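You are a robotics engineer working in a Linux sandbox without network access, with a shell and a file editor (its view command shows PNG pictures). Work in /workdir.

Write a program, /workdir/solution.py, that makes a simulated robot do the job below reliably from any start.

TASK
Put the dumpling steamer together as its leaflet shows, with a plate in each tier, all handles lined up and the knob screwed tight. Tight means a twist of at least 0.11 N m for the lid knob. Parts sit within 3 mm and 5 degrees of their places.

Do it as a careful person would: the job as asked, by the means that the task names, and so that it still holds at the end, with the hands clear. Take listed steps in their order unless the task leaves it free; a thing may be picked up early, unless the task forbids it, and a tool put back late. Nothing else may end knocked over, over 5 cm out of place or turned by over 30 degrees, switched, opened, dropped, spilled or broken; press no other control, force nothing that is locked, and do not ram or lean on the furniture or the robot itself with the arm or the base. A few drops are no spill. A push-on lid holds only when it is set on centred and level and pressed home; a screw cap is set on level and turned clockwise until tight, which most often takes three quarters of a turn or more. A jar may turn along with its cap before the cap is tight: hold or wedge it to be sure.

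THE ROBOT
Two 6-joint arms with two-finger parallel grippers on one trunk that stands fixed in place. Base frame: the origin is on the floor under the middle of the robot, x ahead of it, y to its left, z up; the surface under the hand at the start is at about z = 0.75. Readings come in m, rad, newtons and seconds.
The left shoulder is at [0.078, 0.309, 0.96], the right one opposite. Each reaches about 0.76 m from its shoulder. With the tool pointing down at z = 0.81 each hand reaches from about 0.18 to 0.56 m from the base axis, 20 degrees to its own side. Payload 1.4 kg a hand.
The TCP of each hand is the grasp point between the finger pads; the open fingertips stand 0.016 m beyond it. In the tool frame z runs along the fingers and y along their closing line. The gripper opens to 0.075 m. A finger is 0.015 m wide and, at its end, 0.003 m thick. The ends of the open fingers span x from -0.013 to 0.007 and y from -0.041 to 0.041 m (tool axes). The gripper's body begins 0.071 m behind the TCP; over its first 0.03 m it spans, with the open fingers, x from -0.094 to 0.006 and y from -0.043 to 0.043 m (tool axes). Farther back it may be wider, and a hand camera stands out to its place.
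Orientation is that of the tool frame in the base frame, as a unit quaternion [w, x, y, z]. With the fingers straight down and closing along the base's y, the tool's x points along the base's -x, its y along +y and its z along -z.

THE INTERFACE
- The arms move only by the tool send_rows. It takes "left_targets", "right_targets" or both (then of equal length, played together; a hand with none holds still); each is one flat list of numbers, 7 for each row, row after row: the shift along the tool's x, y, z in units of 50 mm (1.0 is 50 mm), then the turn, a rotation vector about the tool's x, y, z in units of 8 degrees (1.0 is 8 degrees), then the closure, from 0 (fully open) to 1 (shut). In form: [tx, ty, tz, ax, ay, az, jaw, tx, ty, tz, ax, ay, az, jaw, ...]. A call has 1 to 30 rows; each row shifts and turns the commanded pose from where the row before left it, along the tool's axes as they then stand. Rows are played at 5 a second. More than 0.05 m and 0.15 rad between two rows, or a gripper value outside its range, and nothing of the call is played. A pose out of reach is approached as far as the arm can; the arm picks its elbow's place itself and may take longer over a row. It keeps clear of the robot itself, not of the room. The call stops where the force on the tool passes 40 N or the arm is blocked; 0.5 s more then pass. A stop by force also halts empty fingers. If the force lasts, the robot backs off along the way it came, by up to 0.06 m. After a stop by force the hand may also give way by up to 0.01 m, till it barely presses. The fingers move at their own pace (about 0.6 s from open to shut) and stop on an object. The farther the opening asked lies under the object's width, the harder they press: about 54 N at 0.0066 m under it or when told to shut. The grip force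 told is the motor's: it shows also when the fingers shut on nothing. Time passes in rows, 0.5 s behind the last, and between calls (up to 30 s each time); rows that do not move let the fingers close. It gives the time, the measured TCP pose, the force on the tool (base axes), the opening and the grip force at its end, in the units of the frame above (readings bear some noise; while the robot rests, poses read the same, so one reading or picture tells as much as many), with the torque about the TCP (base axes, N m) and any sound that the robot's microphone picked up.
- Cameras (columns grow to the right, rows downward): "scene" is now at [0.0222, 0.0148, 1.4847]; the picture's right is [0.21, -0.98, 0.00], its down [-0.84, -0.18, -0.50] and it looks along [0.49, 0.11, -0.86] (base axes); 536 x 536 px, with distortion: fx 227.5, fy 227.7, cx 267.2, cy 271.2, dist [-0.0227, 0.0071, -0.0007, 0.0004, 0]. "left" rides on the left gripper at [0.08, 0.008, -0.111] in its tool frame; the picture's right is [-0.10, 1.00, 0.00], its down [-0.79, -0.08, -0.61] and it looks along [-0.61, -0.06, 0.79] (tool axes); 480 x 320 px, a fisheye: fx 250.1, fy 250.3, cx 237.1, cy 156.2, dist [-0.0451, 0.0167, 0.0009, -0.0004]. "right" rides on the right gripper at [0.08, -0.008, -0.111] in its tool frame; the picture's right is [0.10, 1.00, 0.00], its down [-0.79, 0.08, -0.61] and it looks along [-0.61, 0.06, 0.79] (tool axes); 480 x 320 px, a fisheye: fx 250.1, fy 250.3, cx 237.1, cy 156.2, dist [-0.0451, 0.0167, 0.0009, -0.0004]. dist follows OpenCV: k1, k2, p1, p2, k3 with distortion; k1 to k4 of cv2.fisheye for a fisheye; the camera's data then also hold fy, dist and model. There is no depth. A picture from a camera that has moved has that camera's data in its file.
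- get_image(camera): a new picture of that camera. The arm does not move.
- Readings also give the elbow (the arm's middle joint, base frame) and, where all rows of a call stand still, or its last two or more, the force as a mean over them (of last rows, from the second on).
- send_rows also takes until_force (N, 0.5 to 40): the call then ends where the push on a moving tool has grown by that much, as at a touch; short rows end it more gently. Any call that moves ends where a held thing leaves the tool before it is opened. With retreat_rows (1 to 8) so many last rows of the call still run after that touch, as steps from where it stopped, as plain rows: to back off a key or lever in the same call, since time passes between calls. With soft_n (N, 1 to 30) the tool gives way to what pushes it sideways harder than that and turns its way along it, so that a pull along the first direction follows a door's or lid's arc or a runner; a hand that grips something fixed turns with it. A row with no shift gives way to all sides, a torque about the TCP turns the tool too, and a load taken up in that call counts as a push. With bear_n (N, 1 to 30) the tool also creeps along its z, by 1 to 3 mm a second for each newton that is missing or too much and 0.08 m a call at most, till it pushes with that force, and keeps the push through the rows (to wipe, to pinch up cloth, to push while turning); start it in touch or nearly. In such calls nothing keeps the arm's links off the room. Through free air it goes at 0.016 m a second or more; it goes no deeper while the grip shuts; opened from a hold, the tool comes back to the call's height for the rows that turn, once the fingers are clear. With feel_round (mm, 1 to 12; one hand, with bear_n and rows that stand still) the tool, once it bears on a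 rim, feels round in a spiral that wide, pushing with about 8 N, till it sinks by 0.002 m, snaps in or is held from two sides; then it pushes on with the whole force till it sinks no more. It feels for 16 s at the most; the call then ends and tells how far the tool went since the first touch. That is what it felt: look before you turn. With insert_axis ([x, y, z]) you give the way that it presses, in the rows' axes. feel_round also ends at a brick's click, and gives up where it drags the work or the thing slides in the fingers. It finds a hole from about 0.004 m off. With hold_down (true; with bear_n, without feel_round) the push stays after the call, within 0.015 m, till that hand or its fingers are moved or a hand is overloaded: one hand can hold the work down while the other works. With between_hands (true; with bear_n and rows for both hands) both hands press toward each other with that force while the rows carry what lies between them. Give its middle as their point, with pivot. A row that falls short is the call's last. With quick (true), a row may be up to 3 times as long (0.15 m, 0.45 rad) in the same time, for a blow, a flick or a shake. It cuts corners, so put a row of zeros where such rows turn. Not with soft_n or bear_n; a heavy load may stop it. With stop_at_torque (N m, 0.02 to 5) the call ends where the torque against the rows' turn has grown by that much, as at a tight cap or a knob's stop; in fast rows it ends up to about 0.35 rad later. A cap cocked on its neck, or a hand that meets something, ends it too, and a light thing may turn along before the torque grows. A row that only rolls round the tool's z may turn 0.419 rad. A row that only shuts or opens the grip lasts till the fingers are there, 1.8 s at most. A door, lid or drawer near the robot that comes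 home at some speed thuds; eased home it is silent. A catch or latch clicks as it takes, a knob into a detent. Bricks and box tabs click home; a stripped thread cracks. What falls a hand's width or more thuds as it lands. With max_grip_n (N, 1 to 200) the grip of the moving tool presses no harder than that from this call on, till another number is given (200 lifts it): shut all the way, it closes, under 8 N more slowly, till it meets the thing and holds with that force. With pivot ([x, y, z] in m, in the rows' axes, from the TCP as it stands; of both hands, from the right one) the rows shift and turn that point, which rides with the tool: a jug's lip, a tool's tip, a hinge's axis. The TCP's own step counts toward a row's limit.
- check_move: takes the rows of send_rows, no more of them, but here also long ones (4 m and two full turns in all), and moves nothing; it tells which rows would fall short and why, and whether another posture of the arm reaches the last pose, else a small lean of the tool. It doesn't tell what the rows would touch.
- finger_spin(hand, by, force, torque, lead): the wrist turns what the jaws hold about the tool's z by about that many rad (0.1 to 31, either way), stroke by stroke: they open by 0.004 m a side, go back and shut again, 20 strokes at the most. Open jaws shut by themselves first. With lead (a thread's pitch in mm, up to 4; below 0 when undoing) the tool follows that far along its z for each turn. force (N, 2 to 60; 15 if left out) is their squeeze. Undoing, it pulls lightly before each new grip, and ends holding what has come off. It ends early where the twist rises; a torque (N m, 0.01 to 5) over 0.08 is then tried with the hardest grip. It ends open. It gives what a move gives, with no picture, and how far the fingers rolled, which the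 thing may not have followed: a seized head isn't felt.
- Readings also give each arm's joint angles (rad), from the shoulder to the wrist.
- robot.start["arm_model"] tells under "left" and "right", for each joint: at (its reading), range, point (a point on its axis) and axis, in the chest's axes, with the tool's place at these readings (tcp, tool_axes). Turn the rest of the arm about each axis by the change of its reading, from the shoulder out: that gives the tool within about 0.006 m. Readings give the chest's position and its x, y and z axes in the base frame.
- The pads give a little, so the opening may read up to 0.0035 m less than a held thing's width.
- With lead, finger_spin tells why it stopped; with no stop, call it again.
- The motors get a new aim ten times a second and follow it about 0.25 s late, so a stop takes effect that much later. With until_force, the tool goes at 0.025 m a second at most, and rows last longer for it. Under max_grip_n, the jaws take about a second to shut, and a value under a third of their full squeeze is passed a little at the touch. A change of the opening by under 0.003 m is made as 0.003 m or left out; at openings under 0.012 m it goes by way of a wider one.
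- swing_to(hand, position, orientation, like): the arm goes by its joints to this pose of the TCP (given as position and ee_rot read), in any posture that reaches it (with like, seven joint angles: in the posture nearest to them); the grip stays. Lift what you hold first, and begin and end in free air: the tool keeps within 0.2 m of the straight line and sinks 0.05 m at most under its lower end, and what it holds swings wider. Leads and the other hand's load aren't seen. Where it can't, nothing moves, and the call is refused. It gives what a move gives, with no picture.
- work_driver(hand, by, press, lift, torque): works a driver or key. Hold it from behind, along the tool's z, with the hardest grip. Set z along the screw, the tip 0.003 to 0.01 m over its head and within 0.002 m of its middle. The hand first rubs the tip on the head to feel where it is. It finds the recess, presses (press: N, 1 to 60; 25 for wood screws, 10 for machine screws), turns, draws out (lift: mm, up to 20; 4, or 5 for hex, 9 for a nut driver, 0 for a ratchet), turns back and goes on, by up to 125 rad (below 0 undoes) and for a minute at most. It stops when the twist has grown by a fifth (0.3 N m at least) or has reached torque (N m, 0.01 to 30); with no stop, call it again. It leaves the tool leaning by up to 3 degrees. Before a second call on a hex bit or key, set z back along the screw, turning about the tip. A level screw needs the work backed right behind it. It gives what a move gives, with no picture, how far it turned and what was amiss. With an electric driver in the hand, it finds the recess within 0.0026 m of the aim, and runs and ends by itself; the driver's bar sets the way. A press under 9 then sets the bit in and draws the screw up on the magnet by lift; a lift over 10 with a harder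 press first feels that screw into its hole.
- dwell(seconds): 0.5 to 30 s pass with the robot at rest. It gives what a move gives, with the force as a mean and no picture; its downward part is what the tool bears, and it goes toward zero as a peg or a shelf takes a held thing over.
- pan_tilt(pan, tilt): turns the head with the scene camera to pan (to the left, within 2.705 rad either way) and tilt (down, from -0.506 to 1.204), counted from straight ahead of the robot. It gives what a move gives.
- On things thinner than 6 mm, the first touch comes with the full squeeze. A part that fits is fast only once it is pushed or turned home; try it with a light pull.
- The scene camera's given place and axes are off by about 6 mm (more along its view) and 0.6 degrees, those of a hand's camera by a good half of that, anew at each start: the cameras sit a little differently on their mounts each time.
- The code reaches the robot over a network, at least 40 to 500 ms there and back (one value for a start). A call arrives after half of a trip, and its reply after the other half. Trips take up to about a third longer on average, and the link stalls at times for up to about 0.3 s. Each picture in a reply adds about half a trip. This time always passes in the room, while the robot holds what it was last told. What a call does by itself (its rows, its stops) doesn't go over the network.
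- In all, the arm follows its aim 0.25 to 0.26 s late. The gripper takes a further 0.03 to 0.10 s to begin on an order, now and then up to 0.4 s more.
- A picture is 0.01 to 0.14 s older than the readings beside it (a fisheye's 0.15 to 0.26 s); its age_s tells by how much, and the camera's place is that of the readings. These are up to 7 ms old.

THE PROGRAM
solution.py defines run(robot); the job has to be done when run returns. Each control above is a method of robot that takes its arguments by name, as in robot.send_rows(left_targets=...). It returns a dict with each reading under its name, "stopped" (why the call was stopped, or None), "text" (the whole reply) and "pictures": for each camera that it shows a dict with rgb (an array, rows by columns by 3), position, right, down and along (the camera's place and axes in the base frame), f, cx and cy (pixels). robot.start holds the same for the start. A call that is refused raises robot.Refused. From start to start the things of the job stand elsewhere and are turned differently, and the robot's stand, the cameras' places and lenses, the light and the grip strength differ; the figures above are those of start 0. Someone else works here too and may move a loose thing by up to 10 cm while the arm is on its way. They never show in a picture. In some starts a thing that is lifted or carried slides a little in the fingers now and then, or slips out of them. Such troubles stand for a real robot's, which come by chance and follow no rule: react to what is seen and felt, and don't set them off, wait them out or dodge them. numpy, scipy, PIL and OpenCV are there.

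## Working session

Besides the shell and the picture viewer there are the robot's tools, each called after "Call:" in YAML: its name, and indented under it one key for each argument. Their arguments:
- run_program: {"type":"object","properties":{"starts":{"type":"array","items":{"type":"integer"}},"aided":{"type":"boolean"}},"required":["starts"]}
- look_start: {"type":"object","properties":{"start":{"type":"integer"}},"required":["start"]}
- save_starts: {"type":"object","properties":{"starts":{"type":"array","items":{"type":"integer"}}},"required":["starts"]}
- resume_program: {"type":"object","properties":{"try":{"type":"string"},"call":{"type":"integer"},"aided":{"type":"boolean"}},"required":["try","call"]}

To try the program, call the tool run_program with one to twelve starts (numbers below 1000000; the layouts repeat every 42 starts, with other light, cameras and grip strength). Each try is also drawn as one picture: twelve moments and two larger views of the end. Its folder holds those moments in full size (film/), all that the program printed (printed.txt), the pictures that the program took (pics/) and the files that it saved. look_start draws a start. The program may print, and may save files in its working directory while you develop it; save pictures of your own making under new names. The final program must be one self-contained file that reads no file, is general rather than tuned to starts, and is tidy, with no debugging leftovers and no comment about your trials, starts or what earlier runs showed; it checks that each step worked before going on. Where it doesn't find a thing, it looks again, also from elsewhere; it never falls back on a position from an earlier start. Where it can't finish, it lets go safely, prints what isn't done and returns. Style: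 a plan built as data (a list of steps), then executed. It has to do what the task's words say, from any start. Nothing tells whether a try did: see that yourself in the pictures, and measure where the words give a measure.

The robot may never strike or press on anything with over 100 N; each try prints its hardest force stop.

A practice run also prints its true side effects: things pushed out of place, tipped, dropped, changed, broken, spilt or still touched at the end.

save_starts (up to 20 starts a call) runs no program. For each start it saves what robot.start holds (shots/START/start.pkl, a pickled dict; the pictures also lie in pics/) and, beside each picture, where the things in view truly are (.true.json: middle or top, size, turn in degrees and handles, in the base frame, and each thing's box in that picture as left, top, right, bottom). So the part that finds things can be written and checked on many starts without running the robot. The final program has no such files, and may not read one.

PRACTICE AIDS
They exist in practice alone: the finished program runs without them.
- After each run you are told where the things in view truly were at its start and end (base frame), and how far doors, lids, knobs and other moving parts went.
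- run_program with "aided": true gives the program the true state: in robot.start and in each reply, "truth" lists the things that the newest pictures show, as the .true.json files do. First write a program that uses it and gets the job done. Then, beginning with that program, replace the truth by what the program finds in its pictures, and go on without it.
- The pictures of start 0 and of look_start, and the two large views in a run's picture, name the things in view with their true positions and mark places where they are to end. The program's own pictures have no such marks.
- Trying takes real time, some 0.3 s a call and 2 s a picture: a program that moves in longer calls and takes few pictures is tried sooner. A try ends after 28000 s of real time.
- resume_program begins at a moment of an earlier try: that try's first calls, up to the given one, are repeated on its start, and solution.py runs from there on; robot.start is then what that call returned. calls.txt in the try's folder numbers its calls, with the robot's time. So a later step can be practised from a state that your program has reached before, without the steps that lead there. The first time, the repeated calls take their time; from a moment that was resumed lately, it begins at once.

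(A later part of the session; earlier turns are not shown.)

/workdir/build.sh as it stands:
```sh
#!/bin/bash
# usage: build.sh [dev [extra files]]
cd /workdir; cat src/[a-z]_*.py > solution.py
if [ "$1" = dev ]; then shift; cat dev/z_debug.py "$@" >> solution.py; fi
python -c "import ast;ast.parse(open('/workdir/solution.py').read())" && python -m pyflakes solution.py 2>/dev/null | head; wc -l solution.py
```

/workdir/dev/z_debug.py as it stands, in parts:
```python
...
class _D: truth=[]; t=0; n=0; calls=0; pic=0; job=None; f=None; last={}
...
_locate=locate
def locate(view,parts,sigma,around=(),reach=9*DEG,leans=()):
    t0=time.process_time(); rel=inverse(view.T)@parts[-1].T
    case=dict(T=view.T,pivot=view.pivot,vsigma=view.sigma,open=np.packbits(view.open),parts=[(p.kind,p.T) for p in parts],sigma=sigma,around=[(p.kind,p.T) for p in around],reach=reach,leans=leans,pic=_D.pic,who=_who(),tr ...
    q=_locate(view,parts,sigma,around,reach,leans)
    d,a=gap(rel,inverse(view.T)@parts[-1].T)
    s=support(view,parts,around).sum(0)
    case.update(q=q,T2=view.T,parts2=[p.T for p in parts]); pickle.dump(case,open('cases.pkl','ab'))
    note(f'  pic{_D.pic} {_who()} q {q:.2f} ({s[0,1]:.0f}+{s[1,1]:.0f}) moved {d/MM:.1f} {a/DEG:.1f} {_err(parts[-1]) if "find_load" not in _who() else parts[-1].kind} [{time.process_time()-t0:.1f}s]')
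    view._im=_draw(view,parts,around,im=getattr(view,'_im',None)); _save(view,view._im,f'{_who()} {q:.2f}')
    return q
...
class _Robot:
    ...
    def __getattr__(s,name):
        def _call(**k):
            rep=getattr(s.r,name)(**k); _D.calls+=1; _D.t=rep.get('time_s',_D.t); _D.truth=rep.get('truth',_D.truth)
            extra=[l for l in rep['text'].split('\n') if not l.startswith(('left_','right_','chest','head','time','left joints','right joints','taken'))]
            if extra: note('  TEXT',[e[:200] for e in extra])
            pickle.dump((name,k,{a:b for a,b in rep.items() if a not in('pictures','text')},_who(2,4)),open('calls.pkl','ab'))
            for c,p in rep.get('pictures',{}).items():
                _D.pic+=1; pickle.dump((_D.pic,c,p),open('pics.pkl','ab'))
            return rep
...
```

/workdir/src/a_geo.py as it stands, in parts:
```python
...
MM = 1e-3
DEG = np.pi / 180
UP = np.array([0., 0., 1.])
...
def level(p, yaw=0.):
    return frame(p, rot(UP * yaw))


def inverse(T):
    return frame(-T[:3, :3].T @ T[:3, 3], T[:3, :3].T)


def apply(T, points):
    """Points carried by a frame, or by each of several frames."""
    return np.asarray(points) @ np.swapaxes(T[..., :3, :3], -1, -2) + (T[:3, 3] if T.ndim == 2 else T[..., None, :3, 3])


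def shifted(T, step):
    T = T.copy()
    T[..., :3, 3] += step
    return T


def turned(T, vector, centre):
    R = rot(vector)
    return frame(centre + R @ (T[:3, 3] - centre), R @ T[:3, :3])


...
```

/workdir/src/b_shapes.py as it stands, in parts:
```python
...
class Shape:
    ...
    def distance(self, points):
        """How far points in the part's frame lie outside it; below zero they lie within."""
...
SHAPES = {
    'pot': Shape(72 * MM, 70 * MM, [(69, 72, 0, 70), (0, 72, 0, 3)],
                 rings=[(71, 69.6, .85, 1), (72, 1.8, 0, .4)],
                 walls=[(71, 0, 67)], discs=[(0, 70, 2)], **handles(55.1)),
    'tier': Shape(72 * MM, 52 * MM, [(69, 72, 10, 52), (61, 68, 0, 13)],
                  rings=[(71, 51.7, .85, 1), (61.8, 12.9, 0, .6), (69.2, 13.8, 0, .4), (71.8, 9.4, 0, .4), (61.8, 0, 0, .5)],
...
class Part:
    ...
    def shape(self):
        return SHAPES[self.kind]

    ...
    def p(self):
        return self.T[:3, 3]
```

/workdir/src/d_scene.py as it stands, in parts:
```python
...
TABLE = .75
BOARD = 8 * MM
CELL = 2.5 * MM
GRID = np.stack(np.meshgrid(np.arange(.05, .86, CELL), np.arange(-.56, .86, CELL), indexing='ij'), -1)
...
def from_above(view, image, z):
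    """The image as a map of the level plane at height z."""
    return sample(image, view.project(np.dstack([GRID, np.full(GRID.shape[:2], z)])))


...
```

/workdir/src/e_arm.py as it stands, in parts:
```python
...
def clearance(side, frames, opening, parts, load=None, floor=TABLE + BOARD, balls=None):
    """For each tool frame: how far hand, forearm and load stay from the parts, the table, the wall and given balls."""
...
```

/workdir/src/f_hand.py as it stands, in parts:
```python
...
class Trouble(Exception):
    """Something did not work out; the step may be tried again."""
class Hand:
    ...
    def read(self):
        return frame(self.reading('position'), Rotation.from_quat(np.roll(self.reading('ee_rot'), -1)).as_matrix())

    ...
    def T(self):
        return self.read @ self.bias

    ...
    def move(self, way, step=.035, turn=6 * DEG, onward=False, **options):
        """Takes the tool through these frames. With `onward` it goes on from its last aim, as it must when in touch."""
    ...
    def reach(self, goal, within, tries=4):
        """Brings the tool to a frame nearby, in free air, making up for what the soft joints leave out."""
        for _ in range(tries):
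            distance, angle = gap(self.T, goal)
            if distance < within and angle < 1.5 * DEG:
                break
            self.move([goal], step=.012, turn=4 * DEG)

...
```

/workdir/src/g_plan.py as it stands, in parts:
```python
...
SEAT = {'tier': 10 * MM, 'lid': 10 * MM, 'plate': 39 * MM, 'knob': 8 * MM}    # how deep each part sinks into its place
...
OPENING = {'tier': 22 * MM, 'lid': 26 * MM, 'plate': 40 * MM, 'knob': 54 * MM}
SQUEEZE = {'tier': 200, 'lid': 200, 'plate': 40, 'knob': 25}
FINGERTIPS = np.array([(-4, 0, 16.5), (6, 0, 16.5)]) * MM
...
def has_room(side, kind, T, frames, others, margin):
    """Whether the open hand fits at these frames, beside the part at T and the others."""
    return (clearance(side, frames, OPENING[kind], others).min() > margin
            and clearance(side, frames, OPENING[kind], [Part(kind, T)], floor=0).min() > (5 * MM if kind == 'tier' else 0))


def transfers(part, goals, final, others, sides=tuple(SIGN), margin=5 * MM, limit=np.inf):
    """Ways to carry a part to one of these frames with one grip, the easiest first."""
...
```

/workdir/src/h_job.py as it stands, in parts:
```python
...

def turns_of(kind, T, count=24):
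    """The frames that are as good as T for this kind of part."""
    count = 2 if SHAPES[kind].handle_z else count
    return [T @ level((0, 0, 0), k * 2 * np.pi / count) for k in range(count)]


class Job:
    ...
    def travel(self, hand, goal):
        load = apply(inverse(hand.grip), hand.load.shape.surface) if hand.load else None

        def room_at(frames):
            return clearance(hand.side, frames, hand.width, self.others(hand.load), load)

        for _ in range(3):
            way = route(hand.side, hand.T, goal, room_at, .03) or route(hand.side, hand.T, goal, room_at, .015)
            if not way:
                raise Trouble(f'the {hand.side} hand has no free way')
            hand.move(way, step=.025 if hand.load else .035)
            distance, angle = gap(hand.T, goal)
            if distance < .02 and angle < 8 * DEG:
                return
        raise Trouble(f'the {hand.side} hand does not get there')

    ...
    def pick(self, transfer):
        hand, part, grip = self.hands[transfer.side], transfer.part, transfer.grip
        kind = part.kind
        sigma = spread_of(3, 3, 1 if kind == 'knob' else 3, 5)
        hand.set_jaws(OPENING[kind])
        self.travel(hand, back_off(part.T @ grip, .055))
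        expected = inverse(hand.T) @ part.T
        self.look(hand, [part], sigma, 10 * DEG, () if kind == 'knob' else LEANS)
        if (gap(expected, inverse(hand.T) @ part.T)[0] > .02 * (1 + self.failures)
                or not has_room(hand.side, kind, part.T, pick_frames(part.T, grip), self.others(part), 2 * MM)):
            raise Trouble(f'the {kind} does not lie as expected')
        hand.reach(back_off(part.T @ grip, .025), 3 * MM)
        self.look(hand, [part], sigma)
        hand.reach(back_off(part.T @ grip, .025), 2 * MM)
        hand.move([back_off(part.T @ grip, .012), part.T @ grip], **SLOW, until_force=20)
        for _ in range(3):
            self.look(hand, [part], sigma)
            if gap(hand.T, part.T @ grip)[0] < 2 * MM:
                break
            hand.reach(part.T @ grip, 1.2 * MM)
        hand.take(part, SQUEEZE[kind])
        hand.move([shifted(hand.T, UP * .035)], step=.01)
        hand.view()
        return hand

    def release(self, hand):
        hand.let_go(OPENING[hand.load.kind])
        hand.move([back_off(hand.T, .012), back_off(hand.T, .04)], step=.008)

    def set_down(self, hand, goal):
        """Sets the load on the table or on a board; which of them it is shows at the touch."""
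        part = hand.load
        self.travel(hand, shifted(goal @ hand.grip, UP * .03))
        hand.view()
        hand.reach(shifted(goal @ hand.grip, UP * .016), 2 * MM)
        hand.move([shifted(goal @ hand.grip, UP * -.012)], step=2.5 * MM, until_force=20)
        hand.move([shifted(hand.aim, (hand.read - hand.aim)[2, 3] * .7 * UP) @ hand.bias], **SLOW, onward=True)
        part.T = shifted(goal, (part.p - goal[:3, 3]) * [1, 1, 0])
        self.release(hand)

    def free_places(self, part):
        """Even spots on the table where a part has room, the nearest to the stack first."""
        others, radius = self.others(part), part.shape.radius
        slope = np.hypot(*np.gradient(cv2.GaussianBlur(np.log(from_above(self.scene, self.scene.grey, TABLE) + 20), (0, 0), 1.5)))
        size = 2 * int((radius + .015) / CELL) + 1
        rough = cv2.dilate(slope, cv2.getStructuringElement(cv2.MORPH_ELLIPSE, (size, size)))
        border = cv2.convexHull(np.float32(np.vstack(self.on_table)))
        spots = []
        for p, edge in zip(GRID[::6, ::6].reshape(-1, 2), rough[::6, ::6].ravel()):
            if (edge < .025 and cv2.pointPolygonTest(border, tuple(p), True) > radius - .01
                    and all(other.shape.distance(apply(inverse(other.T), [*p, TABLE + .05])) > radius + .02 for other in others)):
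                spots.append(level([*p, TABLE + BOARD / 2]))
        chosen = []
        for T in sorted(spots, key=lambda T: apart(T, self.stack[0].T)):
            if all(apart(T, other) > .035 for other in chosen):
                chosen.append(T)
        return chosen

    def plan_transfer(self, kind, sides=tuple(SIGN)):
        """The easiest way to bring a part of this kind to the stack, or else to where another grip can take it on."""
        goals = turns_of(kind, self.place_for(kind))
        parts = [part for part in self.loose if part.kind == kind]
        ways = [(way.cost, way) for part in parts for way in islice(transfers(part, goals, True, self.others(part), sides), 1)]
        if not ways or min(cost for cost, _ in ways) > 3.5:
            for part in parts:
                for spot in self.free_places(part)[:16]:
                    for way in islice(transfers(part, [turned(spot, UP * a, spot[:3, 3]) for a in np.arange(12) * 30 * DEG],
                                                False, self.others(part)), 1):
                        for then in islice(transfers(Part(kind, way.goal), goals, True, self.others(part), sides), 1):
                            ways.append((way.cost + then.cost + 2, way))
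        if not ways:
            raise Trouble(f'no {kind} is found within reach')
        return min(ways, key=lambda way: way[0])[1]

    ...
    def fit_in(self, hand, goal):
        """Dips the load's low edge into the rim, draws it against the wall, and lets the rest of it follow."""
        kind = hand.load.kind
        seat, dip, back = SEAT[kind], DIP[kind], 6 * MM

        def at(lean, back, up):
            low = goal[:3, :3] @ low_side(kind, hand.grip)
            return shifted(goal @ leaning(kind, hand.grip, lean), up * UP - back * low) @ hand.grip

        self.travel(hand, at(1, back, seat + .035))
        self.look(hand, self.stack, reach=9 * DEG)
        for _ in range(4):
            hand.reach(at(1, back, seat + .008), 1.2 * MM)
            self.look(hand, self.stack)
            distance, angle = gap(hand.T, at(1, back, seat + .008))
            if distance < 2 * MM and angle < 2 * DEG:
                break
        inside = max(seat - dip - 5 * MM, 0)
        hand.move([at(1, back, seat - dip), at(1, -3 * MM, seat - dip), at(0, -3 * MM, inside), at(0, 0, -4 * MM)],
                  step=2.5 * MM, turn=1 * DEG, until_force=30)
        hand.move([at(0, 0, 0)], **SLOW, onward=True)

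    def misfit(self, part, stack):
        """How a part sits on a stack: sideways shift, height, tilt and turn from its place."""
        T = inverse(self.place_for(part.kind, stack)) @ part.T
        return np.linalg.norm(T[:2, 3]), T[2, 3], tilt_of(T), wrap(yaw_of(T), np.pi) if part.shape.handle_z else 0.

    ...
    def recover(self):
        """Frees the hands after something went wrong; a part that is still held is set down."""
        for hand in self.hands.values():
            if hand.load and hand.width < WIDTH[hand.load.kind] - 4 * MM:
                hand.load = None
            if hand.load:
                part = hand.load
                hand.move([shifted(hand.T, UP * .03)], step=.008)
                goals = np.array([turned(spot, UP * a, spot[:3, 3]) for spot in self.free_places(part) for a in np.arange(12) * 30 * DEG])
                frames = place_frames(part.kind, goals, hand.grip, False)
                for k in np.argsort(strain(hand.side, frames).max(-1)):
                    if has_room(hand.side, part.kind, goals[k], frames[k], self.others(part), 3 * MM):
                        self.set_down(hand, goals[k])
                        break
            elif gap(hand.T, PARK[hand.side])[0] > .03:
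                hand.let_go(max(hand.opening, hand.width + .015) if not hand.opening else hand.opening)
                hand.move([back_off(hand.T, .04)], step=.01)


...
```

```bash
cd /workdir; python - <<'E'
s=open('src/g_plan.py').read()
s=s.replace("clearance(side, frames, OPENING[kind], others).min() > margin","clearance(side, frames, OPENING[kind], others, floor=min(TABLE + BOARD, T[2, 3])).min() > margin")
s=s.replace("'plate': 40, 'knob': 25}","'plate': 200, 'knob': 25}")
open('src/g_plan.py','w').write(s)
s=open('src/h_job.py').read()
old=s[s.index("    def free_places("):s.index("    def plan_transfer(")]
new='''    def free_places(self, part):
        """(cost, frame) for spots on the table where a part has room; edges under it and a long way to the stack cost."""
        others, radius = self.others(part), part.shape.radius
        shade = cv2.GaussianBlur(np.log(from_above(self.scene, self.scene.grey, TABLE) + 20), (0, 0), 1.5)
        size = 2 * int((radius + .008 + .02 * (part.kind == 'knob')) / CELL) + 1
        rough = cv2.dilate(np.hypot(*np.gradient(shade)), cv2.getStructuringElement(cv2.MORPH_ELLIPSE, (size, size)))
        border = cv2.convexHull(np.float32(np.vstack(self.on_table)))
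        spots = np.dstack([GRID, np.full(rough.shape, TABLE + BOARD / 2)])[::4, ::4].reshape(-1, 3)
        cost = (np.clip(rough[::4, ::4].ravel() / .02 - 1, 0, 1.5) * (4 if part.kind == 'knob' else 1)
                + 2 * np.linalg.norm(spots - self.stack[0].p, axis=1))
        cost[[cv2.pointPolygonTest(border, tuple(p[:2]), True) < min(.03, radius) for p in spots]] = np.inf
        for other in others:
            footprint = apply(inverse(other.T), spots) * [1, 1, 0] + UP * (other.shape.handle_z or 1 * MM)
            cost[other.shape.distance(footprint) < radius + .02 + .02 * bool(part.shape.handle_z)] = np.inf
        places = []
        while np.isfinite(cost.min()):
            best = cost.argmin()
            places.append((cost[best], level(spots[best])))
            cost[np.linalg.norm(spots - spots[best], axis=1) < .05] = np.inf
        return places

'''
s=s.replace(old,new)
s=s.replace('''                for spot in self.free_places(part)[:16]:
                    for way in islice(transfers(part, [turned(spot, UP * a, spot[:3, 3]) for a in np.arange(12) * 30 * DEG],
                                                False, self.others(part)), 1):
                        for then in islice(transfers(Part(kind, way.goal), goals, True, self.others(part), sides), 1):
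                            ways.append((way.cost + then.cost + 2, way))
''','''                for cost, spot in self.free_places(part)[:20]:
                    for way in islice(transfers(part, all_round(spot, 12), False, self.others(part)), 1):
                        for then in islice(transfers(Part(kind, way.goal), goals, True, self.others(part), sides), 1):
                            ways.append((way.cost + then.cost + cost + 1.5, way))
''')
s=s.replace('''def turns_of(kind, T, count=24):
    """The frames that are as good as T for this kind of part."""
    count = 2 if SHAPES[kind].handle_z else count
    return [T @ level((0, 0, 0), k * 2 * np.pi / count) for k in range(count)]
''','''def all_round(T, count):
    return [T @ level((0, 0, 0), k * 2 * np.pi / count) for k in range(count)]


def turns_of(kind, T):
    """The frames that are as good as T for this kind of part."""
    return all_round(T, 2 if SHAPES[kind].handle_z else 24)
''')
s=s.replace("[turned(spot, UP * a, spot[:3, 3]) for spot in self.free_places(part) for a in np.arange(12) * 30 * DEG]","[T for _, spot in self.free_places(part) for T in all_round(spot, 12)]")
old=s[s.index("        inside = max(seat"):s.index("    def misfit(")]
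new='''        inside, gently = max(seat - dip - 6 * MM, 0), dict(step=2.5 * MM, turn=1 * DEG, until_force=30)
        hand.move([at(1, back, seat - dip)], **gently)
        hand.reach(at(1, back, seat - dip), 2 * MM, 1)
        hand.move([at(1, -5 * MM, seat - dip), at(0, -4 * MM, inside)], onward=True, **gently)
        if inside and hand.load.p[2] > goal[2, 3] + inside + 6 * MM:
            return False
        hand.move([at(0, -1 * MM, inside * .7 - 2 * MM), at(0, 0, -5 * MM)], onward=True, **gently)
        sunk = hand.load.p[2] < goal[2, 3] + 4 * MM
        hand.move([at(0, 0, -2 * MM)], onward=True, **gently)
        return sunk

'''
s=s.replace(old,new)
old=s[s.index("        for _ in range(3):\n            self.fit_in"):s.index("        self.release(hand)\n        view = self.look")]
new='''        for _ in range(3):
            if self.fit_in(hand, goal):
                break
            hand.move([shifted(hand.aim @ hand.bias, UP * (SEAT[kind] + .025))], step=.008, onward=True)
        else:
            raise Trouble(f'the {kind} does not go into its place')
'''
s=s.replace(old,new)
s=s.replace("> .02 * (1 + self.failures)","> .025 * (1 + self.failures)")
open('src/h_job.py','w').write(s)
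s=open('dev/z_debug.py').read()
s=s.replace("    q=_locate(view","    h=_D.job.hands.get(_D.cam); case.update(read=h.read,mount=h.mount,side=h.side)\n    q=_locate(view").replace("_D.pic+=1;","_D.pic+=1; _D.cam=c;")
open('dev/z_debug.py','w').write(s)
E
./build.sh dev
```

```text
1457 solution.py
```

Call:
run_program:
  starts: [0,1,6,13,15,20]
  aided: true

```text
start 0: the program ran to its end; ended at 385 s after 238 calls; force stops 0; side effects: none; picture: runs/016_start0/film.png
truly, at the start (base frame, m): steamer pot middle [0.407, 0.154, 0.785], turned -91.0 degrees; steamer tier middle [0.346, 0.393, 0.784], turned -59.0 degrees; perforated plate middle [0.316, -0.077, 0.77], turned 172.0 degrees; steamer tier middle [0.516, 0.403, 0.784], turned -59.0 degrees; perforated plate middle [0.575, -0.093, 0.768], turned 76.0 degrees; steamer tier middle [0.334, 0.582, 0.784], turned -59.0 degrees; perforated plate middle [0.296, -0.248, 0.77], turned -2.0 degrees; steamer lid middle [0.504, 0.593, 0.78], turned -59.0 degrees; lid knob middle [0.486, -0.266, 0.77], turned 155.0 degrees; plate board middle [0.389, -0.143, 0.754], turned -94.0 degrees; tier board middle [0.425, 0.493, 0.754], turned -87.0 degrees
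truly, at the end (base frame, m): steamer pot middle [0.407, 0.154, 0.785], turned -91.0 degrees; steamer tier middle [0.409, 0.154, 0.878], turned -91.0 degrees; steamer tier middle [0.41, 0.153, 0.92], turned -91.0 degrees; steamer tier middle [0.408, 0.155, 0.836], turned -91.0 degrees; steamer lid middle [0.411, 0.152, 0.958], turned -92.0 degrees; lid knob middle [0.486, -0.266, 0.77], turned 155.0 degrees; plate board middle [0.389, -0.143, 0.754], turned -94.0 degrees; tier board middle [0.425, 0.493, 0.754], turned -87.0 degrees
time 384.2 calls 238 pics 74 cpu 44

start 1: the program ran to its end; ended at 294 s after 152 calls; force stops 0; side effects: none; picture: runs/016_start1/film.png
truly, at the start (base frame, m): steamer pot middle [0.475, 0.068, 0.785], turned -90.0 degrees; steamer tier middle [0.365, 0.29, 0.784], turned -62.0 degrees; perforated plate middle [0.326, -0.149, 0.77], turned -15.0 degrees; steamer tier middle [0.535, 0.29, 0.784], turned -62.0 degrees; perforated plate middle [0.595, -0.145, 0.77], turned -106.0 degrees; steamer tier middle [0.365, 0.48, 0.784], turned -62.0 degrees; perforated plate middle [0.374, -0.366, 0.77], turned 133.0 degrees; steamer lid middle [0.535, 0.48, 0.78], turned -62.0 degrees; lid knob middle [0.57, -0.354, 0.77], turned -60.0 degrees; tier board middle [0.45, 0.385, 0.754], turned -90.0 degrees; plate board middle [0.429, -0.244, 0.754], turned -91.0 degrees
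truly, at the end (base frame, m): steamer pot middle [0.475, 0.068, 0.785], turned -90.0 degrees; steamer tier middle [0.477, 0.07, 0.878], turned -89.0 degrees; perforated plate middle [0.478, 0.068, 0.836], turned -15.0 degrees; steamer tier middle [0.529, 0.285, 0.784], turned -57.0 degrees; perforated plate middle [0.478, 0.072, 0.878], turned -107.0 degrees; steamer tier middle [0.476, 0.069, 0.836], turned -89.0 degrees; perforated plate middle [0.374, -0.366, 0.77], turned 133.0 degrees; steamer lid middle [0.535, 0.48, 0.78], turned -62.0 degrees; lid knob middle [0.57, -0.354, 0.77], turned -60.0 degrees; tier board middle [0.45, 0.385, 0.754], turned -90.0 degrees; plate board middle [0.429, -0.244, 0.754], turned -91.0 degrees
third tier: the left hand stopped in row 5 (left hand): the held thing left the tool; the commanded pose is now the measured one
", line 1346, in run
    job.recover()
    ~~~~~~~~~~~^^
  File "solution.py", line 1313, in recover
    self.set_down(hand, goals[k])
    ~~~~~~~~~~~~~^^^^^^^^^^^^^^^^
  File "solution.py", line 1155, in set_down
    hand.view()
    ~~~~~~~~~^^
  File "solution.py", line 876, in view
    self.find_load(view)
    ~~~~~~~~~~~~~~^^^^^^
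  File "solution.py", line 1408, in _g
    r=f(self,*a,**k); after(self,r,*a,**k); return r
  File "solution.py", line 891, in find_load
    raise Trouble(f'the {self.load.kind} is not in the {self.side} hand')
<run_path>.Trouble: the tier is not in the left hand

time 293.0 calls 152 pics 47 cpu 27

start 6: the program ran to its end; ended at 59 s after 31 calls; force stops 0; side effects: none; picture: runs/016_start6/film.png
truly, at the start (base frame, m): steamer pot middle [0.519, 0.098, 0.785], turned -90.0 degrees; steamer tier middle [0.438, 0.367, 0.784], turned -64.0 degrees; perforated plate middle [0.414, -0.108, 0.77], turned -91.0 degrees; steamer tier middle [0.608, 0.361, 0.784], turned -64.0 degrees; perforated plate middle [0.676, -0.112, 0.769], turned 161.0 degrees; steamer tier middle [0.445, 0.557, 0.784], turned -64.0 degrees; perforated plate middle [0.433, -0.309, 0.77], turned -164.0 degrees; steamer lid middle [0.615, 0.551, 0.78], turned -64.0 degrees; lid knob middle [0.547, -0.351, 0.77], turned 176.0 degrees; plate board middle [0.494, -0.191, 0.754], turned -91.0 degrees; tier board middle [0.527, 0.459, 0.754], turned -92.0 degrees
truly, at the end (base frame, m): steamer pot middle [0.523, 0.092, 0.785], turned -93.0 degrees; steamer tier middle [0.486, 0.27, 0.784], turned -98.0 degrees; perforated plate middle [0.414, -0.108, 0.77], turned -91.0 degrees; steamer tier middle [0.608, 0.361, 0.784], turned -64.0 degrees; perforated plate middle [0.676, -0.112, 0.769], turned 161.0 degrees; steamer tier middle [0.445, 0.557, 0.784], turned -64.0 degrees; perforated plate middle [0.433, -0.309, 0.77], turned -164.0 degrees; steamer lid middle [0.615, 0.551, 0.78], turned -64.0 degrees; lid knob middle [0.547, -0.351, 0.77], turned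 176.0 degrees; tier board middle [0.527, 0.459, 0.754], turned -92.0 degrees; plate board middle [0.494, -0.191, 0.754], turned -91.0 degrees
first tier on the pot: the left hand stopped in row 10 (left hand): the held thing left the tool; the commanded pose is now the measured one
", line 1346, in run
    job.recover()
    ~~~~~~~~~~~^^
  File "solution.py", line 1313, in recover
    self.set_down(hand, goals[k])
    ~~~~~~~~~~~~~^^^^^^^^^^^^^^^^
  File "solution.py", line 1155, in set_down
    hand.view()
    ~~~~~~~~~^^
  File "solution.py", line 876, in view
    self.find_load(view)
    ~~~~~~~~~~~~~~^^^^^^
  File "solution.py", line 1408, in _g
    r=f(self,*a,**k); after(self,r,*a,**k); return r
  File "solution.py", line 891, in find_load
    raise Trouble(f'the {self.load.kind} is not in the {self.side} hand')
<run_path>.Trouble: the tier is not in the left hand

time 58.5 calls 31 pics 12 cpu 10

start 13: the program ran to its end; ended at 433 s after 250 calls; force stops 0; side effects: none; picture: runs/016_start13/film.png
truly, at the start (base frame, m): steamer pot middle [0.366, 0.102, 0.785], turned -92.0 degrees; steamer tier middle [0.265, 0.34, 0.784], turned -62.0 degrees; perforated plate middle [0.274, -0.137, 0.77], turned -85.0 degrees; steamer tier middle [0.435, 0.34, 0.784], turned -62.0 degrees; perforated plate middle [0.451, -0.115, 0.77], turned -85.0 degrees; steamer tier middle [0.265, 0.53, 0.784], turned -62.0 degrees; perforated plate middle [0.453, -0.317, 0.77], turned 53.0 degrees; steamer lid middle [0.435, 0.53, 0.78], turned -62.0 degrees; lid knob middle [0.534, 0.08, 0.762], turned 44.0 degrees; tier board middle [0.35, 0.435, 0.754], turned -90.0 degrees; plate board middle [0.376, -0.203, 0.754], turned -85.0 degrees
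truly, at the end (base frame, m): steamer pot middle [0.366, 0.102, 0.785], turned -92.0 degrees; steamer tier middle [0.367, 0.104, 0.878], turned -92.0 degrees; steamer tier middle [0.368, 0.102, 0.836], turned -92.0 degrees; steamer tier middle [0.368, 0.105, 0.92], turned -91.0 degrees; steamer lid middle [0.37, 0.106, 0.958], turned -89.0 degrees; lid knob middle [0.534, 0.08, 0.762], turned 44.0 degrees; plate board middle [0.376, -0.203, 0.754], turned -85.0 degrees; tier board middle [0.35, 0.435, 0.754], turned -90.0 degrees
plate in the first tier: the left camera does not find the plate
plate in the second tier: the right hand stopped in row 5 (right hand): the held thing left the tool; the commanded pose is now the measured one
time 432.4 calls 250 pics 78 cpu 50

start 15: the program ran to its end; ended at 422 s after 271 calls; force stops 0; side effects: none; picture: runs/016_start15/film.png
truly, at the start (base frame, m): steamer pot middle [0.527, 0.165, 0.785], turned -88.0 degrees; steamer tier middle [0.415, 0.39, 0.784], turned -62.0 degrees; perforated plate middle [0.391, -0.108, 0.77], turned -90.0 degrees; steamer tier middle [0.585, 0.39, 0.784], turned -62.0 degrees; perforated plate middle [0.628, -0.278, 0.77], turned 39.0 degrees; steamer tier middle [0.415, 0.58, 0.784], turned -62.0 degrees; perforated plate middle [0.419, -0.293, 0.77], turned 23.0 degrees; steamer lid middle [0.585, 0.58, 0.78], turned -62.0 degrees; lid knob middle [0.351, 0.11, 0.762], turned -14.0 degrees; tier board middle [0.5, 0.485, 0.754], turned -90.0 degrees; plate board middle [0.52, -0.15, 0.754], turned -93.0 degrees
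truly, at the end (base frame, m): steamer pot middle [0.527, 0.165, 0.785], turned -88.0 degrees; steamer tier middle [0.528, 0.166, 0.836], turned -88.0 degrees; perforated plate middle [0.53, 0.166, 0.836], turned -84.0 degrees; steamer tier middle [0.531, 0.167, 0.92], turned -80.0 degrees; steamer tier middle [0.53, 0.166, 0.878], turned -88.0 degrees; steamer lid middle [0.532, 0.168, 0.958], turned -81.0 degrees; lid knob middle [0.351, 0.11, 0.762], turned -14.0 degrees; tier board middle [0.5, 0.485, 0.754], turned -90.0 degrees; plate board middle [0.52, -0.15, 0.754], turned -93.0 degrees
time 422.0 calls 271 pics 88 cpu 53

start 20: the program ran to its end; ended at 545 s after 306 calls; force stops 0; side effects: none; picture: runs/016_start20/film.png
truly, at the start (base frame, m): steamer pot middle [0.362, 0.111, 0.785], turned -96.0 degrees; steamer tier middle [0.265, 0.34, 0.784], turned -62.0 degrees; perforated plate middle [0.28, -0.111, 0.77], turned -1.0 degrees; steamer tier middle [0.514, 0.308, 0.783], turned -173.0 degrees; perforated plate middle [0.438, -0.333, 0.77], turned -157.0 degrees; steamer tier middle [0.254, 0.6, 0.784], turned -65.0 degrees; perforated plate middle [0.247, -0.312, 0.77], turned -22.0 degrees; steamer lid middle [0.505, 0.546, 0.78], turned -69.0 degrees; lid knob middle [0.209, 0.071, 0.762], turned 169.0 degrees; tier board middle [0.35, 0.435, 0.754], turned -90.0 degrees; plate board middle [0.374, -0.18, 0.754], turned -92.0 degrees
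truly, at the end (base frame, m): steamer pot middle [0.362, 0.111, 0.785], turned -96.0 degrees; steamer tier middle [0.364, 0.112, 0.878], turned -95.0 degrees; steamer tier middle [0.364, 0.114, 0.92], turned 85.0 degrees; steamer tier middle [0.364, 0.11, 0.836], turned -96.0 degrees; steamer lid middle [0.366, 0.115, 0.958], turned -92.0 degrees; lid knob middle [0.209, 0.071, 0.762], turned 169.0 degrees; plate board middle [0.374, -0.18, 0.754], turned -92.0 degrees; tier board middle [0.35, 0.435, 0.754], turned -90.0 degrees
lid: the lid does not sit in its place
lid: the lid does not sit in its place
lid: the lid does not sit in its place
lid: the lid does not sit in its place
Not done: lid; clear
time 545.4 calls 306 pics 97 cpu 68
```

```bash
cd /workdir; for s in 0 13 15 20; do echo == $s; grep -E "PLAN|TROUBLE|misfit is_s|TEXT" runs/016_start$s/trace.txt | cut -c1-190 | sed 's/misfit is_seated<add//'; done
```

```text
== 0
  29.8 c17 PLAN tier left final True cost 0.1 from [345.0 583.0 754.0] to [414.0 153.0 810.0] tilt 16 yaw -9 -> -42
  69.7 c43      1.7 -1.7 0.5 -0.2 TRUE tier-pot [ 1.0  0.0 60.0] yaw 0 tilt 0 EST [ 1.7 -0.9 58.3] yaw -0.2 tilt 0.5
  75.0 c45 PLAN plate left final True cost 0.0 from [323.0 -79.0 754.0] to [415.0 152.0 823.0] tilt 16 yaw -40 -> -42
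 119.5 c74      0.7 -0.0 0.3 0.0 TRUE plate-pot [ 2.0  1.0 73.5] yaw 83 tilt 0 EST [ 2.2 -0.8 73.0] yaw 90.0 tilt 0.3
 125.6 c76 PLAN tier left final True cost 0.1 from [354.0 393.0 754.0] to [415.0 152.0 852.0] tilt 15 yaw 61 -> 28
 158.4 c97      0.6 1.5 0.9 -0.1 TRUE tier-pot [  2.0   2.0 102.0] yaw -1 tilt 0 EST [  2.2  -1.2 103.5] yaw -0.1 tilt 0.9
 162.8 c99 PLAN plate left final True cost 0.8 from [ 300.0 -249.0  756.0] to [416.0 152.0 865.0] tilt 36 yaw -70 -> -72
 211.9 c130      0.8 0.2 0.6 0.0 TRUE plate-pot [  3.0  -1.0 115.5] yaw 86 tilt 0 EST [  2.1   0.1 115.2] yaw -89.6 tilt 0.6
 219.0 c132 PLAN tier left final True cost 0.1 from [525.0 404.0 754.0] to [416.0 152.0 894.0] tilt 15 yaw -28 -> -62
 260.6 c159      2.1 1.6 0.7 1.2 TRUE tier-pot [  3.0  -1.0 144.0] yaw 0 tilt 0 EST [  2.0   1.6 145.6] yaw 1.2 tilt 0.7
 267.4 c161 PLAN plate right final True cost 1.3 from [581.0 -95.0 754.0] to [416.0 154.0 907.0] tilt 40 yaw 50 -> 48
 315.0 c192      0.7 0.4 0.4 0.0 TRUE plate-pot [  5.0   3.0 157.5] yaw -14 tilt 0 EST [  1.4   0.8 157.4] yaw -89.8 tilt 0.4
 321.8 c194 PLAN lid left final True cost 0.4 from [511.0 590.0 757.0] to [416.0 154.0 936.0] tilt 24 yaw 31 -> -2
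 378.8 c236      1.5 0.2 2.4 -0.9 TRUE lid-pot [  4.0  -2.0 186.0] yaw -1 tilt 0 EST [  3.8   2.0 186.2] yaw -0.9 tilt 2.4
== 13
  31.6 c17 PLAN tier left final True cost 0.1 from [438.0 349.0 754.0] to [367.0 105.0 810.0] tilt 14 yaw -52 -> -82
  67.6 c38      1.2 2.3 0.2 0.4 TRUE tier-pot [ 0.0  1.0 60.0] yaw 1 tilt 0 EST [ 0.4  1.2 62.3] yaw 0.4 tilt 0.2
  74.3 c40 PLAN plate left final True cost 0.0 from [ 276.0 -135.0  754.0] to [367.0 106.0 823.0] tilt 16 yaw -50 -> -52
  81.7 c43 TROUBLE the left camera does not find the plate look<pick<fetch
  90.7 c47 PLAN plate right final True cost 0.2 from [ 453.0 -111.0  754.0] to [367.0 106.0 823.0] tilt 26 yaw 40 -> 38
 141.0 c80      0.1 0.4 0.5 0.0 TRUE plate-pot [ 2.0  1.0 73.5] yaw 7 tilt 0 EST [ 0.2  1.1 73.4] yaw 89.9 tilt 0.5
 146.7 c82 PLAN tier left final True cost 0.1 from [266.0 349.0 754.0] to [367.0 106.0 852.0] tilt 14 yaw -32 -> -62
 184.8 c105      1.4 3.0 1.1 -0.0 TRUE tier-pot [  2.0   2.0 102.0] yaw -1 tilt 0 EST [ -0.0   2.1 105.0] yaw -0.0 tilt 1.1
 191.9 c107 PLAN plate right final True cost 0.3 from [ 456.0 -315.0  754.0] to [367.0 107.0 865.0] tilt 25 yaw 50 -> 48
 206.5 c117   TEXT ['stopped in row 5 (right hand): the held thing left the tool; the commanded pose is now the measured one']
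 206.5 c117 TROUBLE the right hand stopped in row 5 (right hand): the held thing left the tool; the commanded pose is now the measured one play<move<pick
 212.6 c121 PLAN plate right final True cost 0.3 from [ 300.0 -217.0  754.0] to [367.0 107.0 865.0] tilt 25 yaw 50 -> 48
 261.1 c151      0.2 0.6 0.2 0.0 TRUE plate-pot [  2.0   3.0 115.5] yaw 7 tilt 0 EST [ -0.1   2.7 115.6] yaw 89.5 tilt 0.2
 266.6 c153 PLAN tier left final True cost 0.1 from [267.0 542.0 755.0] to [367.0 107.0 894.0] tilt 15 yaw -41 -> -72
 316.5 c186      3.5 -0.9 0.8 -0.9 TRUE tier-pot [  3.0   1.0 144.0] yaw 0 tilt 0 EST [  2.2  -0.4 143.1] yaw -0.9 tilt 0.8
 324.1 c188 PLAN plate right final True cost 0.4 from [ 456.0 -315.0  754.0] to [369.0 105.0 907.0] tilt 30 yaw 50 -> 48
 368.8 c214      1.8 0.8 0.4 0.0 TRUE plate-pot [  3.0   4.0 157.5] yaw -31 tilt 0 EST [  1.0  -1.3 157.8] yaw -89.8 tilt 0.4
 375.1 c216 PLAN lid left final True cost 0.1 from [439.0 543.0 754.0] to [369.0 105.0 936.0] tilt 20 yaw -1 -> -32
 426.2 c248      1.8 -2.8 0.2 2.2 TRUE lid-pot [  4.0   4.0 186.0] yaw 3 tilt 0 EST [  4.0  -1.1 183.2] yaw 2.2 tilt 0.2
== 15
  29.5 c17 PLAN tier left final True cost 0.0 from [414.0 394.0 754.0] to [523.0 165.0 810.0] tilt 15 yaw 88 -> 62
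  64.9 c43      1.5 2.0 0.5 -0.4 TRUE tier-pot [ 2.0 -1.0 60.0] yaw 0 tilt 0 EST [ 1.1 -1.1 62.0] yaw -0.4 tilt 0.5
  69.3 c45 PLAN plate left final True cost 0.2 from [ 391.0 -108.0  754.0] to [525.0 165.0 823.0] tilt 25 yaw -30 -> -28
 107.2 c68      0.7 0.1 0.2 0.0 TRUE plate-pot [ 3.0  1.0 73.5] yaw 4 tilt 0 EST [ 1.7 -0.3 73.1] yaw -89.9 tilt 0.2
 113.2 c70 PLAN tier left final True cost 0.0 from [414.0 586.0 757.0] to [525.0 165.0 852.0] tilt 15 yaw -42 -> -68
 149.1 c94      1.7 -1.3 0.0 -0.5 TRUE tier-pot [  2.0   0.0 102.0] yaw 0 tilt 0 EST [  2.7  -1.6 100.7] yaw -0.5 tilt 0.0
 155.8 c96 PLAN plate right final False cost 0.0 from [ 420.0 -293.0  753.0] to [480.0 -70.0 754.0] tilt 15 yaw 30 -> 30
 184.5 c117 PLAN plate left final True cost 0.4 from [477.0 -66.0 754.0] to [526.0 164.0 865.0] tilt 31 yaw -30 -> -28
 236.3 c154      1.5 0.2 0.5 0.0 TRUE plate-pot [  4.0   2.0 115.5] yaw -57 tilt 0 EST [  2.8  -0.0 115.2] yaw 90.0 tilt 0.5
 242.4 c156 PLAN tier left final True cost 0.2 from [586.0 396.0 754.0] to [526.0 164.0 894.0] tilt 20 yaw -32 -> -58
 280.6 c181      1.7 0.0 0.7 0.8 TRUE tier-pot [  2.0   2.0 144.0] yaw 7 tilt 0 EST [  2.2  -0.3 144.0] yaw 0.8 tilt 0.7
 286.8 c183 PLAN plate right final False cost 0.4 from [ 627.0 -277.0  754.0] to [450.0 -70.0 754.0] tilt 30 yaw 0 -> -0
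 320.1 c208 PLAN plate left final True cost 0.3 from [455.0 -67.0 754.0] to [526.0 165.0 907.0] tilt 25 yaw -40 -> -23
 366.1 c236      1.2 0.1 0.6 0.0 TRUE plate-pot [  4.0   3.0 157.5] yaw -33 tilt 0 EST [  2.3   1.4 157.1] yaw -75.3 tilt 0.6
 372.6 c238 PLAN lid left final True cost 1.1 from [586.0 588.0 754.0] to [526.0 165.0 936.0] tilt 40 yaw 27 -> 2
 416.4 c269      1.7 0.5 0.8 0.5 TRUE lid-pot [  5.0   3.0 186.0] yaw 7 tilt 0 EST [  3.8   0.1 186.5] yaw 0.5 tilt 0.8
== 20
  31.6 c17 PLAN tier left final True cost 0.1 from [245.0 609.0 756.0] to [354.0 110.0 810.0] tilt 17 yaw 85 -> 54
  68.5 c39      1.5 1.6 0.6 -0.9 TRUE tier-pot [ 1.0  0.0 60.0] yaw 0 tilt 0 EST [ 1.1 -1.1 61.6] yaw -0.9 tilt 0.6
  73.2 c41 PLAN plate left final True cost 0.0 from [ 275.0 -115.0  755.0] to [355.0 109.0 823.0] tilt 16 yaw -50 -> -56
 123.4 c70      1.4 -0.2 0.8 0.0 TRUE plate-pot [ 4.0  0.0 73.5] yaw -90 tilt 0 EST [ 2.8 -0.5 72.8] yaw 89.9 tilt 0.8
 129.9 c72 PLAN tier left final True cost 0.1 from [256.0 343.0 754.0] to [355.0 109.0 852.0] tilt 14 yaw -31 -> -66
 167.7 c94      2.4 0.7 0.3 -0.4 TRUE tier-pot [  1.0   2.0 102.0] yaw 1 tilt 0 EST [  0.3   1.2 102.7] yaw -0.4 tilt 0.3
 174.9 c96 PLAN plate right final True cost 0.2 from [ 434.0 -335.0  755.0] to [354.0 111.0 865.0] tilt 26 yaw 50 -> 59
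 233.2 c133      0.4 0.4 0.4 0.0 TRUE plate-pot [  3.0   4.0 115.5] yaw -51 tilt 0 EST [  0.5   1.2 115.4] yaw -74.9 tilt 0.4
 239.8 c135 PLAN tier left final True cost 0.2 from [509.0 312.0 754.0] to [354.0 111.0 894.0] tilt 14 yaw 57 -> -46
 286.6 c163      0.4 0.5 0.4 -0.6 TRUE tier-pot [  3.0   3.0 144.0] yaw 1 tilt 0 EST [  0.1   0.7 144.5] yaw -0.6 tilt 0.4
 293.5 c165 PLAN plate right final True cost 0.6 from [ 242.0 -318.0  754.0] to [354.0 111.0 907.0] tilt 30 yaw -80 -> 49
 340.5 c189      0.5 0.5 0.3 0.0 TRUE plate-pot [  5.0   4.0 157.5] yaw 21 tilt 0 EST [  0.0   0.3 157.5] yaw 44.8 tilt 0.3
 346.3 c191 PLAN lid left final True cost 0.1 from [500.0 555.0 754.0] to [354.0 111.0 936.0] tilt 20 yaw 1 -> -26
 388.4 c215      1.7 -3.7 1.2 1.2 TRUE lid-pot [  5.0   4.0 186.0] yaw 2 tilt 0 EST [  2.4   1.0 182.3] yaw 1.2 tilt 1.2
 388.4 c215 TROUBLE the lid does not sit in its place add<run<run
 397.5 c219 PLAN lid left final True cost 0.1 from [356.0 110.0 932.0] to [354.0 111.0 936.0] tilt 19 yaw -35 -> -36
 435.3 c242      1.8 -3.6 1.0 1.7 TRUE lid-pot [  4.0   4.0 186.0] yaw 2 tilt 0 EST [  2.1  -0.0 182.4] yaw 1.7 tilt 1.0
 435.3 c242 TROUBLE the lid does not sit in its place add<run<run
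 444.9 c246 PLAN lid left final True cost 0.1 from [356.0 110.0 932.0] to [354.0 111.0 936.0] tilt 20 yaw -34 -> -36
 484.5 c270      1.9 -3.7 0.9 2.6 TRUE lid-pot [  5.0   3.0 186.0] yaw 4 tilt 0 EST [  2.2  -0.1 182.3] yaw 2.6 tilt 0.9
 484.5 c270 TROUBLE the lid does not sit in its place add<run<run
 494.0 c274 PLAN lid left final True cost 0.1 from [356.0 109.0 932.0] to [354.0 111.0 936.0] tilt 20 yaw -34 -> -36
 540.3 c304      2.0 -3.9 0.7 2.4 TRUE lid-pot [  4.0   4.0 186.0] yaw 4 tilt 0 EST [  2.2  -0.3 182.1] yaw 2.4 tilt 0.7
 540.3 c304 TROUBLE the lid does not sit in its place add<run<run
```

```bash
cd /workdir; sed -n '/c156 PLAN/,/c183 PLAN/p' runs/016_start15/trace.txt | cut -c1-200 | grep -v "reach<"; cat > dev/fm.py <<'E'
import sys,cv2,numpy as np
run=sys.argv[1]; cols=int(sys.argv[2]); sc=float(sys.argv[3]); ims=[]
for i in sys.argv[4:]:
    r=run
    if ':' in i: r,i=i.split(':')
    im=cv2.imread(f'/workdir/runs/{r}/fits/{int(i):03d}.jpg')
    if im is None: im=np.zeros((640,960,3),np.uint8)
    if im.shape[0]>700: im=im[200:840,56:1016]
    ims.append(cv2.resize(im,None,fx=sc,fy=sc,interpolation=cv2.INTER_AREA))
while len(ims)%cols: ims.append(ims[0]*0)
cv2.imwrite('/tmp/c.png',np.vstack([np.hstack(ims[i:i+cols]) for i in range(0,len(ims),cols)]))
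E
```

```text
 242.4 c156 PLAN tier left final True cost 0.2 from [586.0 396.0 754.0] to [526.0 164.0 894.0] tilt 20 yaw -32 -> -58
 243.9 c157 left jaws 22 -> 21.4 0.1
 247.9 c158 left travel<pick n1 to [538 343 859] off [1.3 0.1 1.8] 0.4 F [-3.4 -0.8  0.0] 
 247.9 c159   pic53 look<pick<fetch q 0.63 (213+20) moved 5.6 1.8 tier err [ 0.5  5.0 -3.2] yaw 0.2 tilt 2.0/0 [1.1s]
 247.9 c159     bias [6.7 1.5 8.5] [0.3 3.1 1.1]
 250.6 c161   pic54 look<pick<fetch q 0.62 (207+27) moved 0.8 0.1 tier err [ 0.5  4.9 -3.2] yaw 0.3 tilt 2.1/0 [0.4s]
 250.6 c161     bias [6.8 2.0 8.4] [0.2 3.2 1.1]
 253.6 c162 left pick<fetch n2 to [544 335 801] off [-0.3 -1.0  0.4] 0.4 F [0.2 0.6 1.1] 
 253.6 c163   pic55 look<pick<fetch q 0.64 (196+15) moved 1.3 0.2 tier err [ 0.5  4.7 -3.2] yaw 0.4 tilt 2.3/0 [0.4s]
 253.6 c163     bias [7.1 2.9 8.1] [0.1 3.2 1.1]
 255.2 c164 left jaws 0 -> 3.1 59.3
 256.8 c165 left pick<fetch n1 to [540 336 829] off [-3.5 -0.8 -7.0] 1.4 F [ 1.9 -0.2 -2.8] 
 256.8 c166   pic56 find_load<view<pick q 0.62 (184+15) moved 1.0 0.4 tier [0.1s]
 256.8 c166     in hand [12.4 70.3 46.9] z [-19.7  -0.4 -53.8] w 3.1
 262.0 c167 left travel<fit_in n3 to [462 131 986] off [-3.4  0.2 -1.7] 0.6 F [2.8 0.3 0.4] TRUE tier-pot [ -1.0   3.0 190.0] yaw -1 tilt 5 EST [  1.8   0.1 194.4] yaw -0.2 tilt 6.1
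 262.0 c168   pic57 find_load<view<look q 0.53 (188+16) moved 4.5 5.4 tier [0.0s]
 262.0 c168     in hand [14.1 70.6 51.1] z [-19.8  -0.2 -53.8] w 3.1
 262.0 c168   pic57 look<fit_in<add q 0.53 (196+4) moved 6.1 1.2 plate err [-4.7 -1.7 -0.5] yaw 0.0 tilt 0.0/0 [0.8s]
 262.0 c168     bias [ 6.8 -0.6  7.0] [1.1 3.2 0.5] TRUE tier-pot [ -1.0   3.0 190.0] yaw -1 tilt 5 EST [ -1.0  -1.3 189.3] yaw -5.4 tilt 4.7
 265.5 c171   pic58 find_load<view<look q 0.60 (192+16) moved 0.9 2.0 tier [0.1s]
 265.5 c171     in hand [14.2 70.7 52.0] z [-19.0  -0.7 -54.1] w 3.1
 265.5 c171   pic58 look<fit_in<add q 0.56 (222+12) moved 2.8 1.0 plate err [-4.7 -1.7 -0.5] yaw 0.0 tilt 0.0/0 [0.8s]
 265.5 c171     bias [7.0 1.0 5.7] [1.1 4.1 1.1] TRUE tier-pot [  5.0   6.0 170.0] yaw 4 tilt 6 EST [  5.1   1.9 169.1] yaw -2.1 tilt 6.6
 268.5 c174   pic59 find_load<view<look q 0.62 (194+16) moved 0.1 0.1 tier [0.0s]
 268.5 c174     in hand [14.1 70.8 52.0] z [-18.9  -0.8 -54.1] w 3.1
 268.5 c174   pic59 look<fit_in<add q 0.53 (215+14) moved 0.8 0.5 plate err [-4.7 -1.7 -0.5] yaw 0.0 tilt 0.0/0 [0.8s]
 268.5 c174     bias [7.3 0.1 6.0] [1.0 4.0 1.6] TRUE tier-pot [  5.0   2.0 170.0] yaw 6 tilt 6 EST [  5.7  -1.1 169.5] yaw -0.5 tilt 6.4
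 271.5 c175 left fit_in<add n1 to [469 123 952] off [-0.7 -0.3 -1.5] 0.4 F [ 0.9  0.4 -0.4] TRUE tier-pot [  4.0   3.0 155.0] yaw 7 tilt 5 EST [  4.3  -0.4 154.0] yaw -0.1 tilt 5.6
 274.8 c176 left fit_in<add n2 to [467 121 950] off [0.6 0.2 0.9] 0.1 F [-5.3  0.2 -2.6] TRUE tier-pot [  0.0   0.0 147.0] yaw 7 tilt 1 EST [  0.2  -3.8 144.9] yaw -0.1 tilt 0.0
 276.4 c177 left fit_in<add n2 to [469 122 947] off [-0.1 -0.3  3.1] 0.4 F [ 3.1 -2.6  3.0] TRUE tier-pot [  2.0   2.0 145.0] yaw 7 tilt 1 EST [  2.9  -2.0 142.4] yaw -0.0 tilt 0.4
 277.6 c178 left fit_in<add n1 to [469 123 947] off [-0.6  0.2  0.8] 0.2 F [-3.8  0.6 -2.1] TRUE tier-pot [  2.0   2.0 145.0] yaw 7 tilt 1 EST [  2.1  -1.3 142.9] yaw 0.1 tilt 0.1
 278.6 c179 left jaws 22 -> 21.9 0.2
 280.6 c180 left release<add n2 to [468 128 994] off [0.1 0.2 4.5] 0.7 F [-1.4 -0.4 -1.4] 
 280.6 c181   pic60 look<add<run q 0.56 (441+40) moved 0.9 6.1 tier err [-3.4 -2.9 -1.1] yaw -6.6 tilt 0.1/0 [1.1s]
 280.6 c181     bias [14.1  1.3  2.3] [3.2 3.4 7.3]
 280.6 c181     misfit is_seated<add 1.7 0.0 0.7 0.8 TRUE tier-pot [  2.0   2.0 144.0] yaw 7 tilt 0 EST [  2.2  -0.3 144.0] yaw 0.8 tilt 0.7
 286.8 c182 left travel<park n1 to [ 172  551 1019] off [ 1.7  0.5 -1.3] 0.1 F [-0.1 -0.7 -0.4] 
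 286.8 c183 SURVEY stack 6 pot err [-3.5  0.4 -0.0] yaw 0.2 tilt 0.0/0
 286.8 c183 PLAN plate right final False cost 0.4 from [ 627.0 -277.0  754.0] to [450.0 -70.0 754.0] tilt 30 yaw 0 -> -0
```

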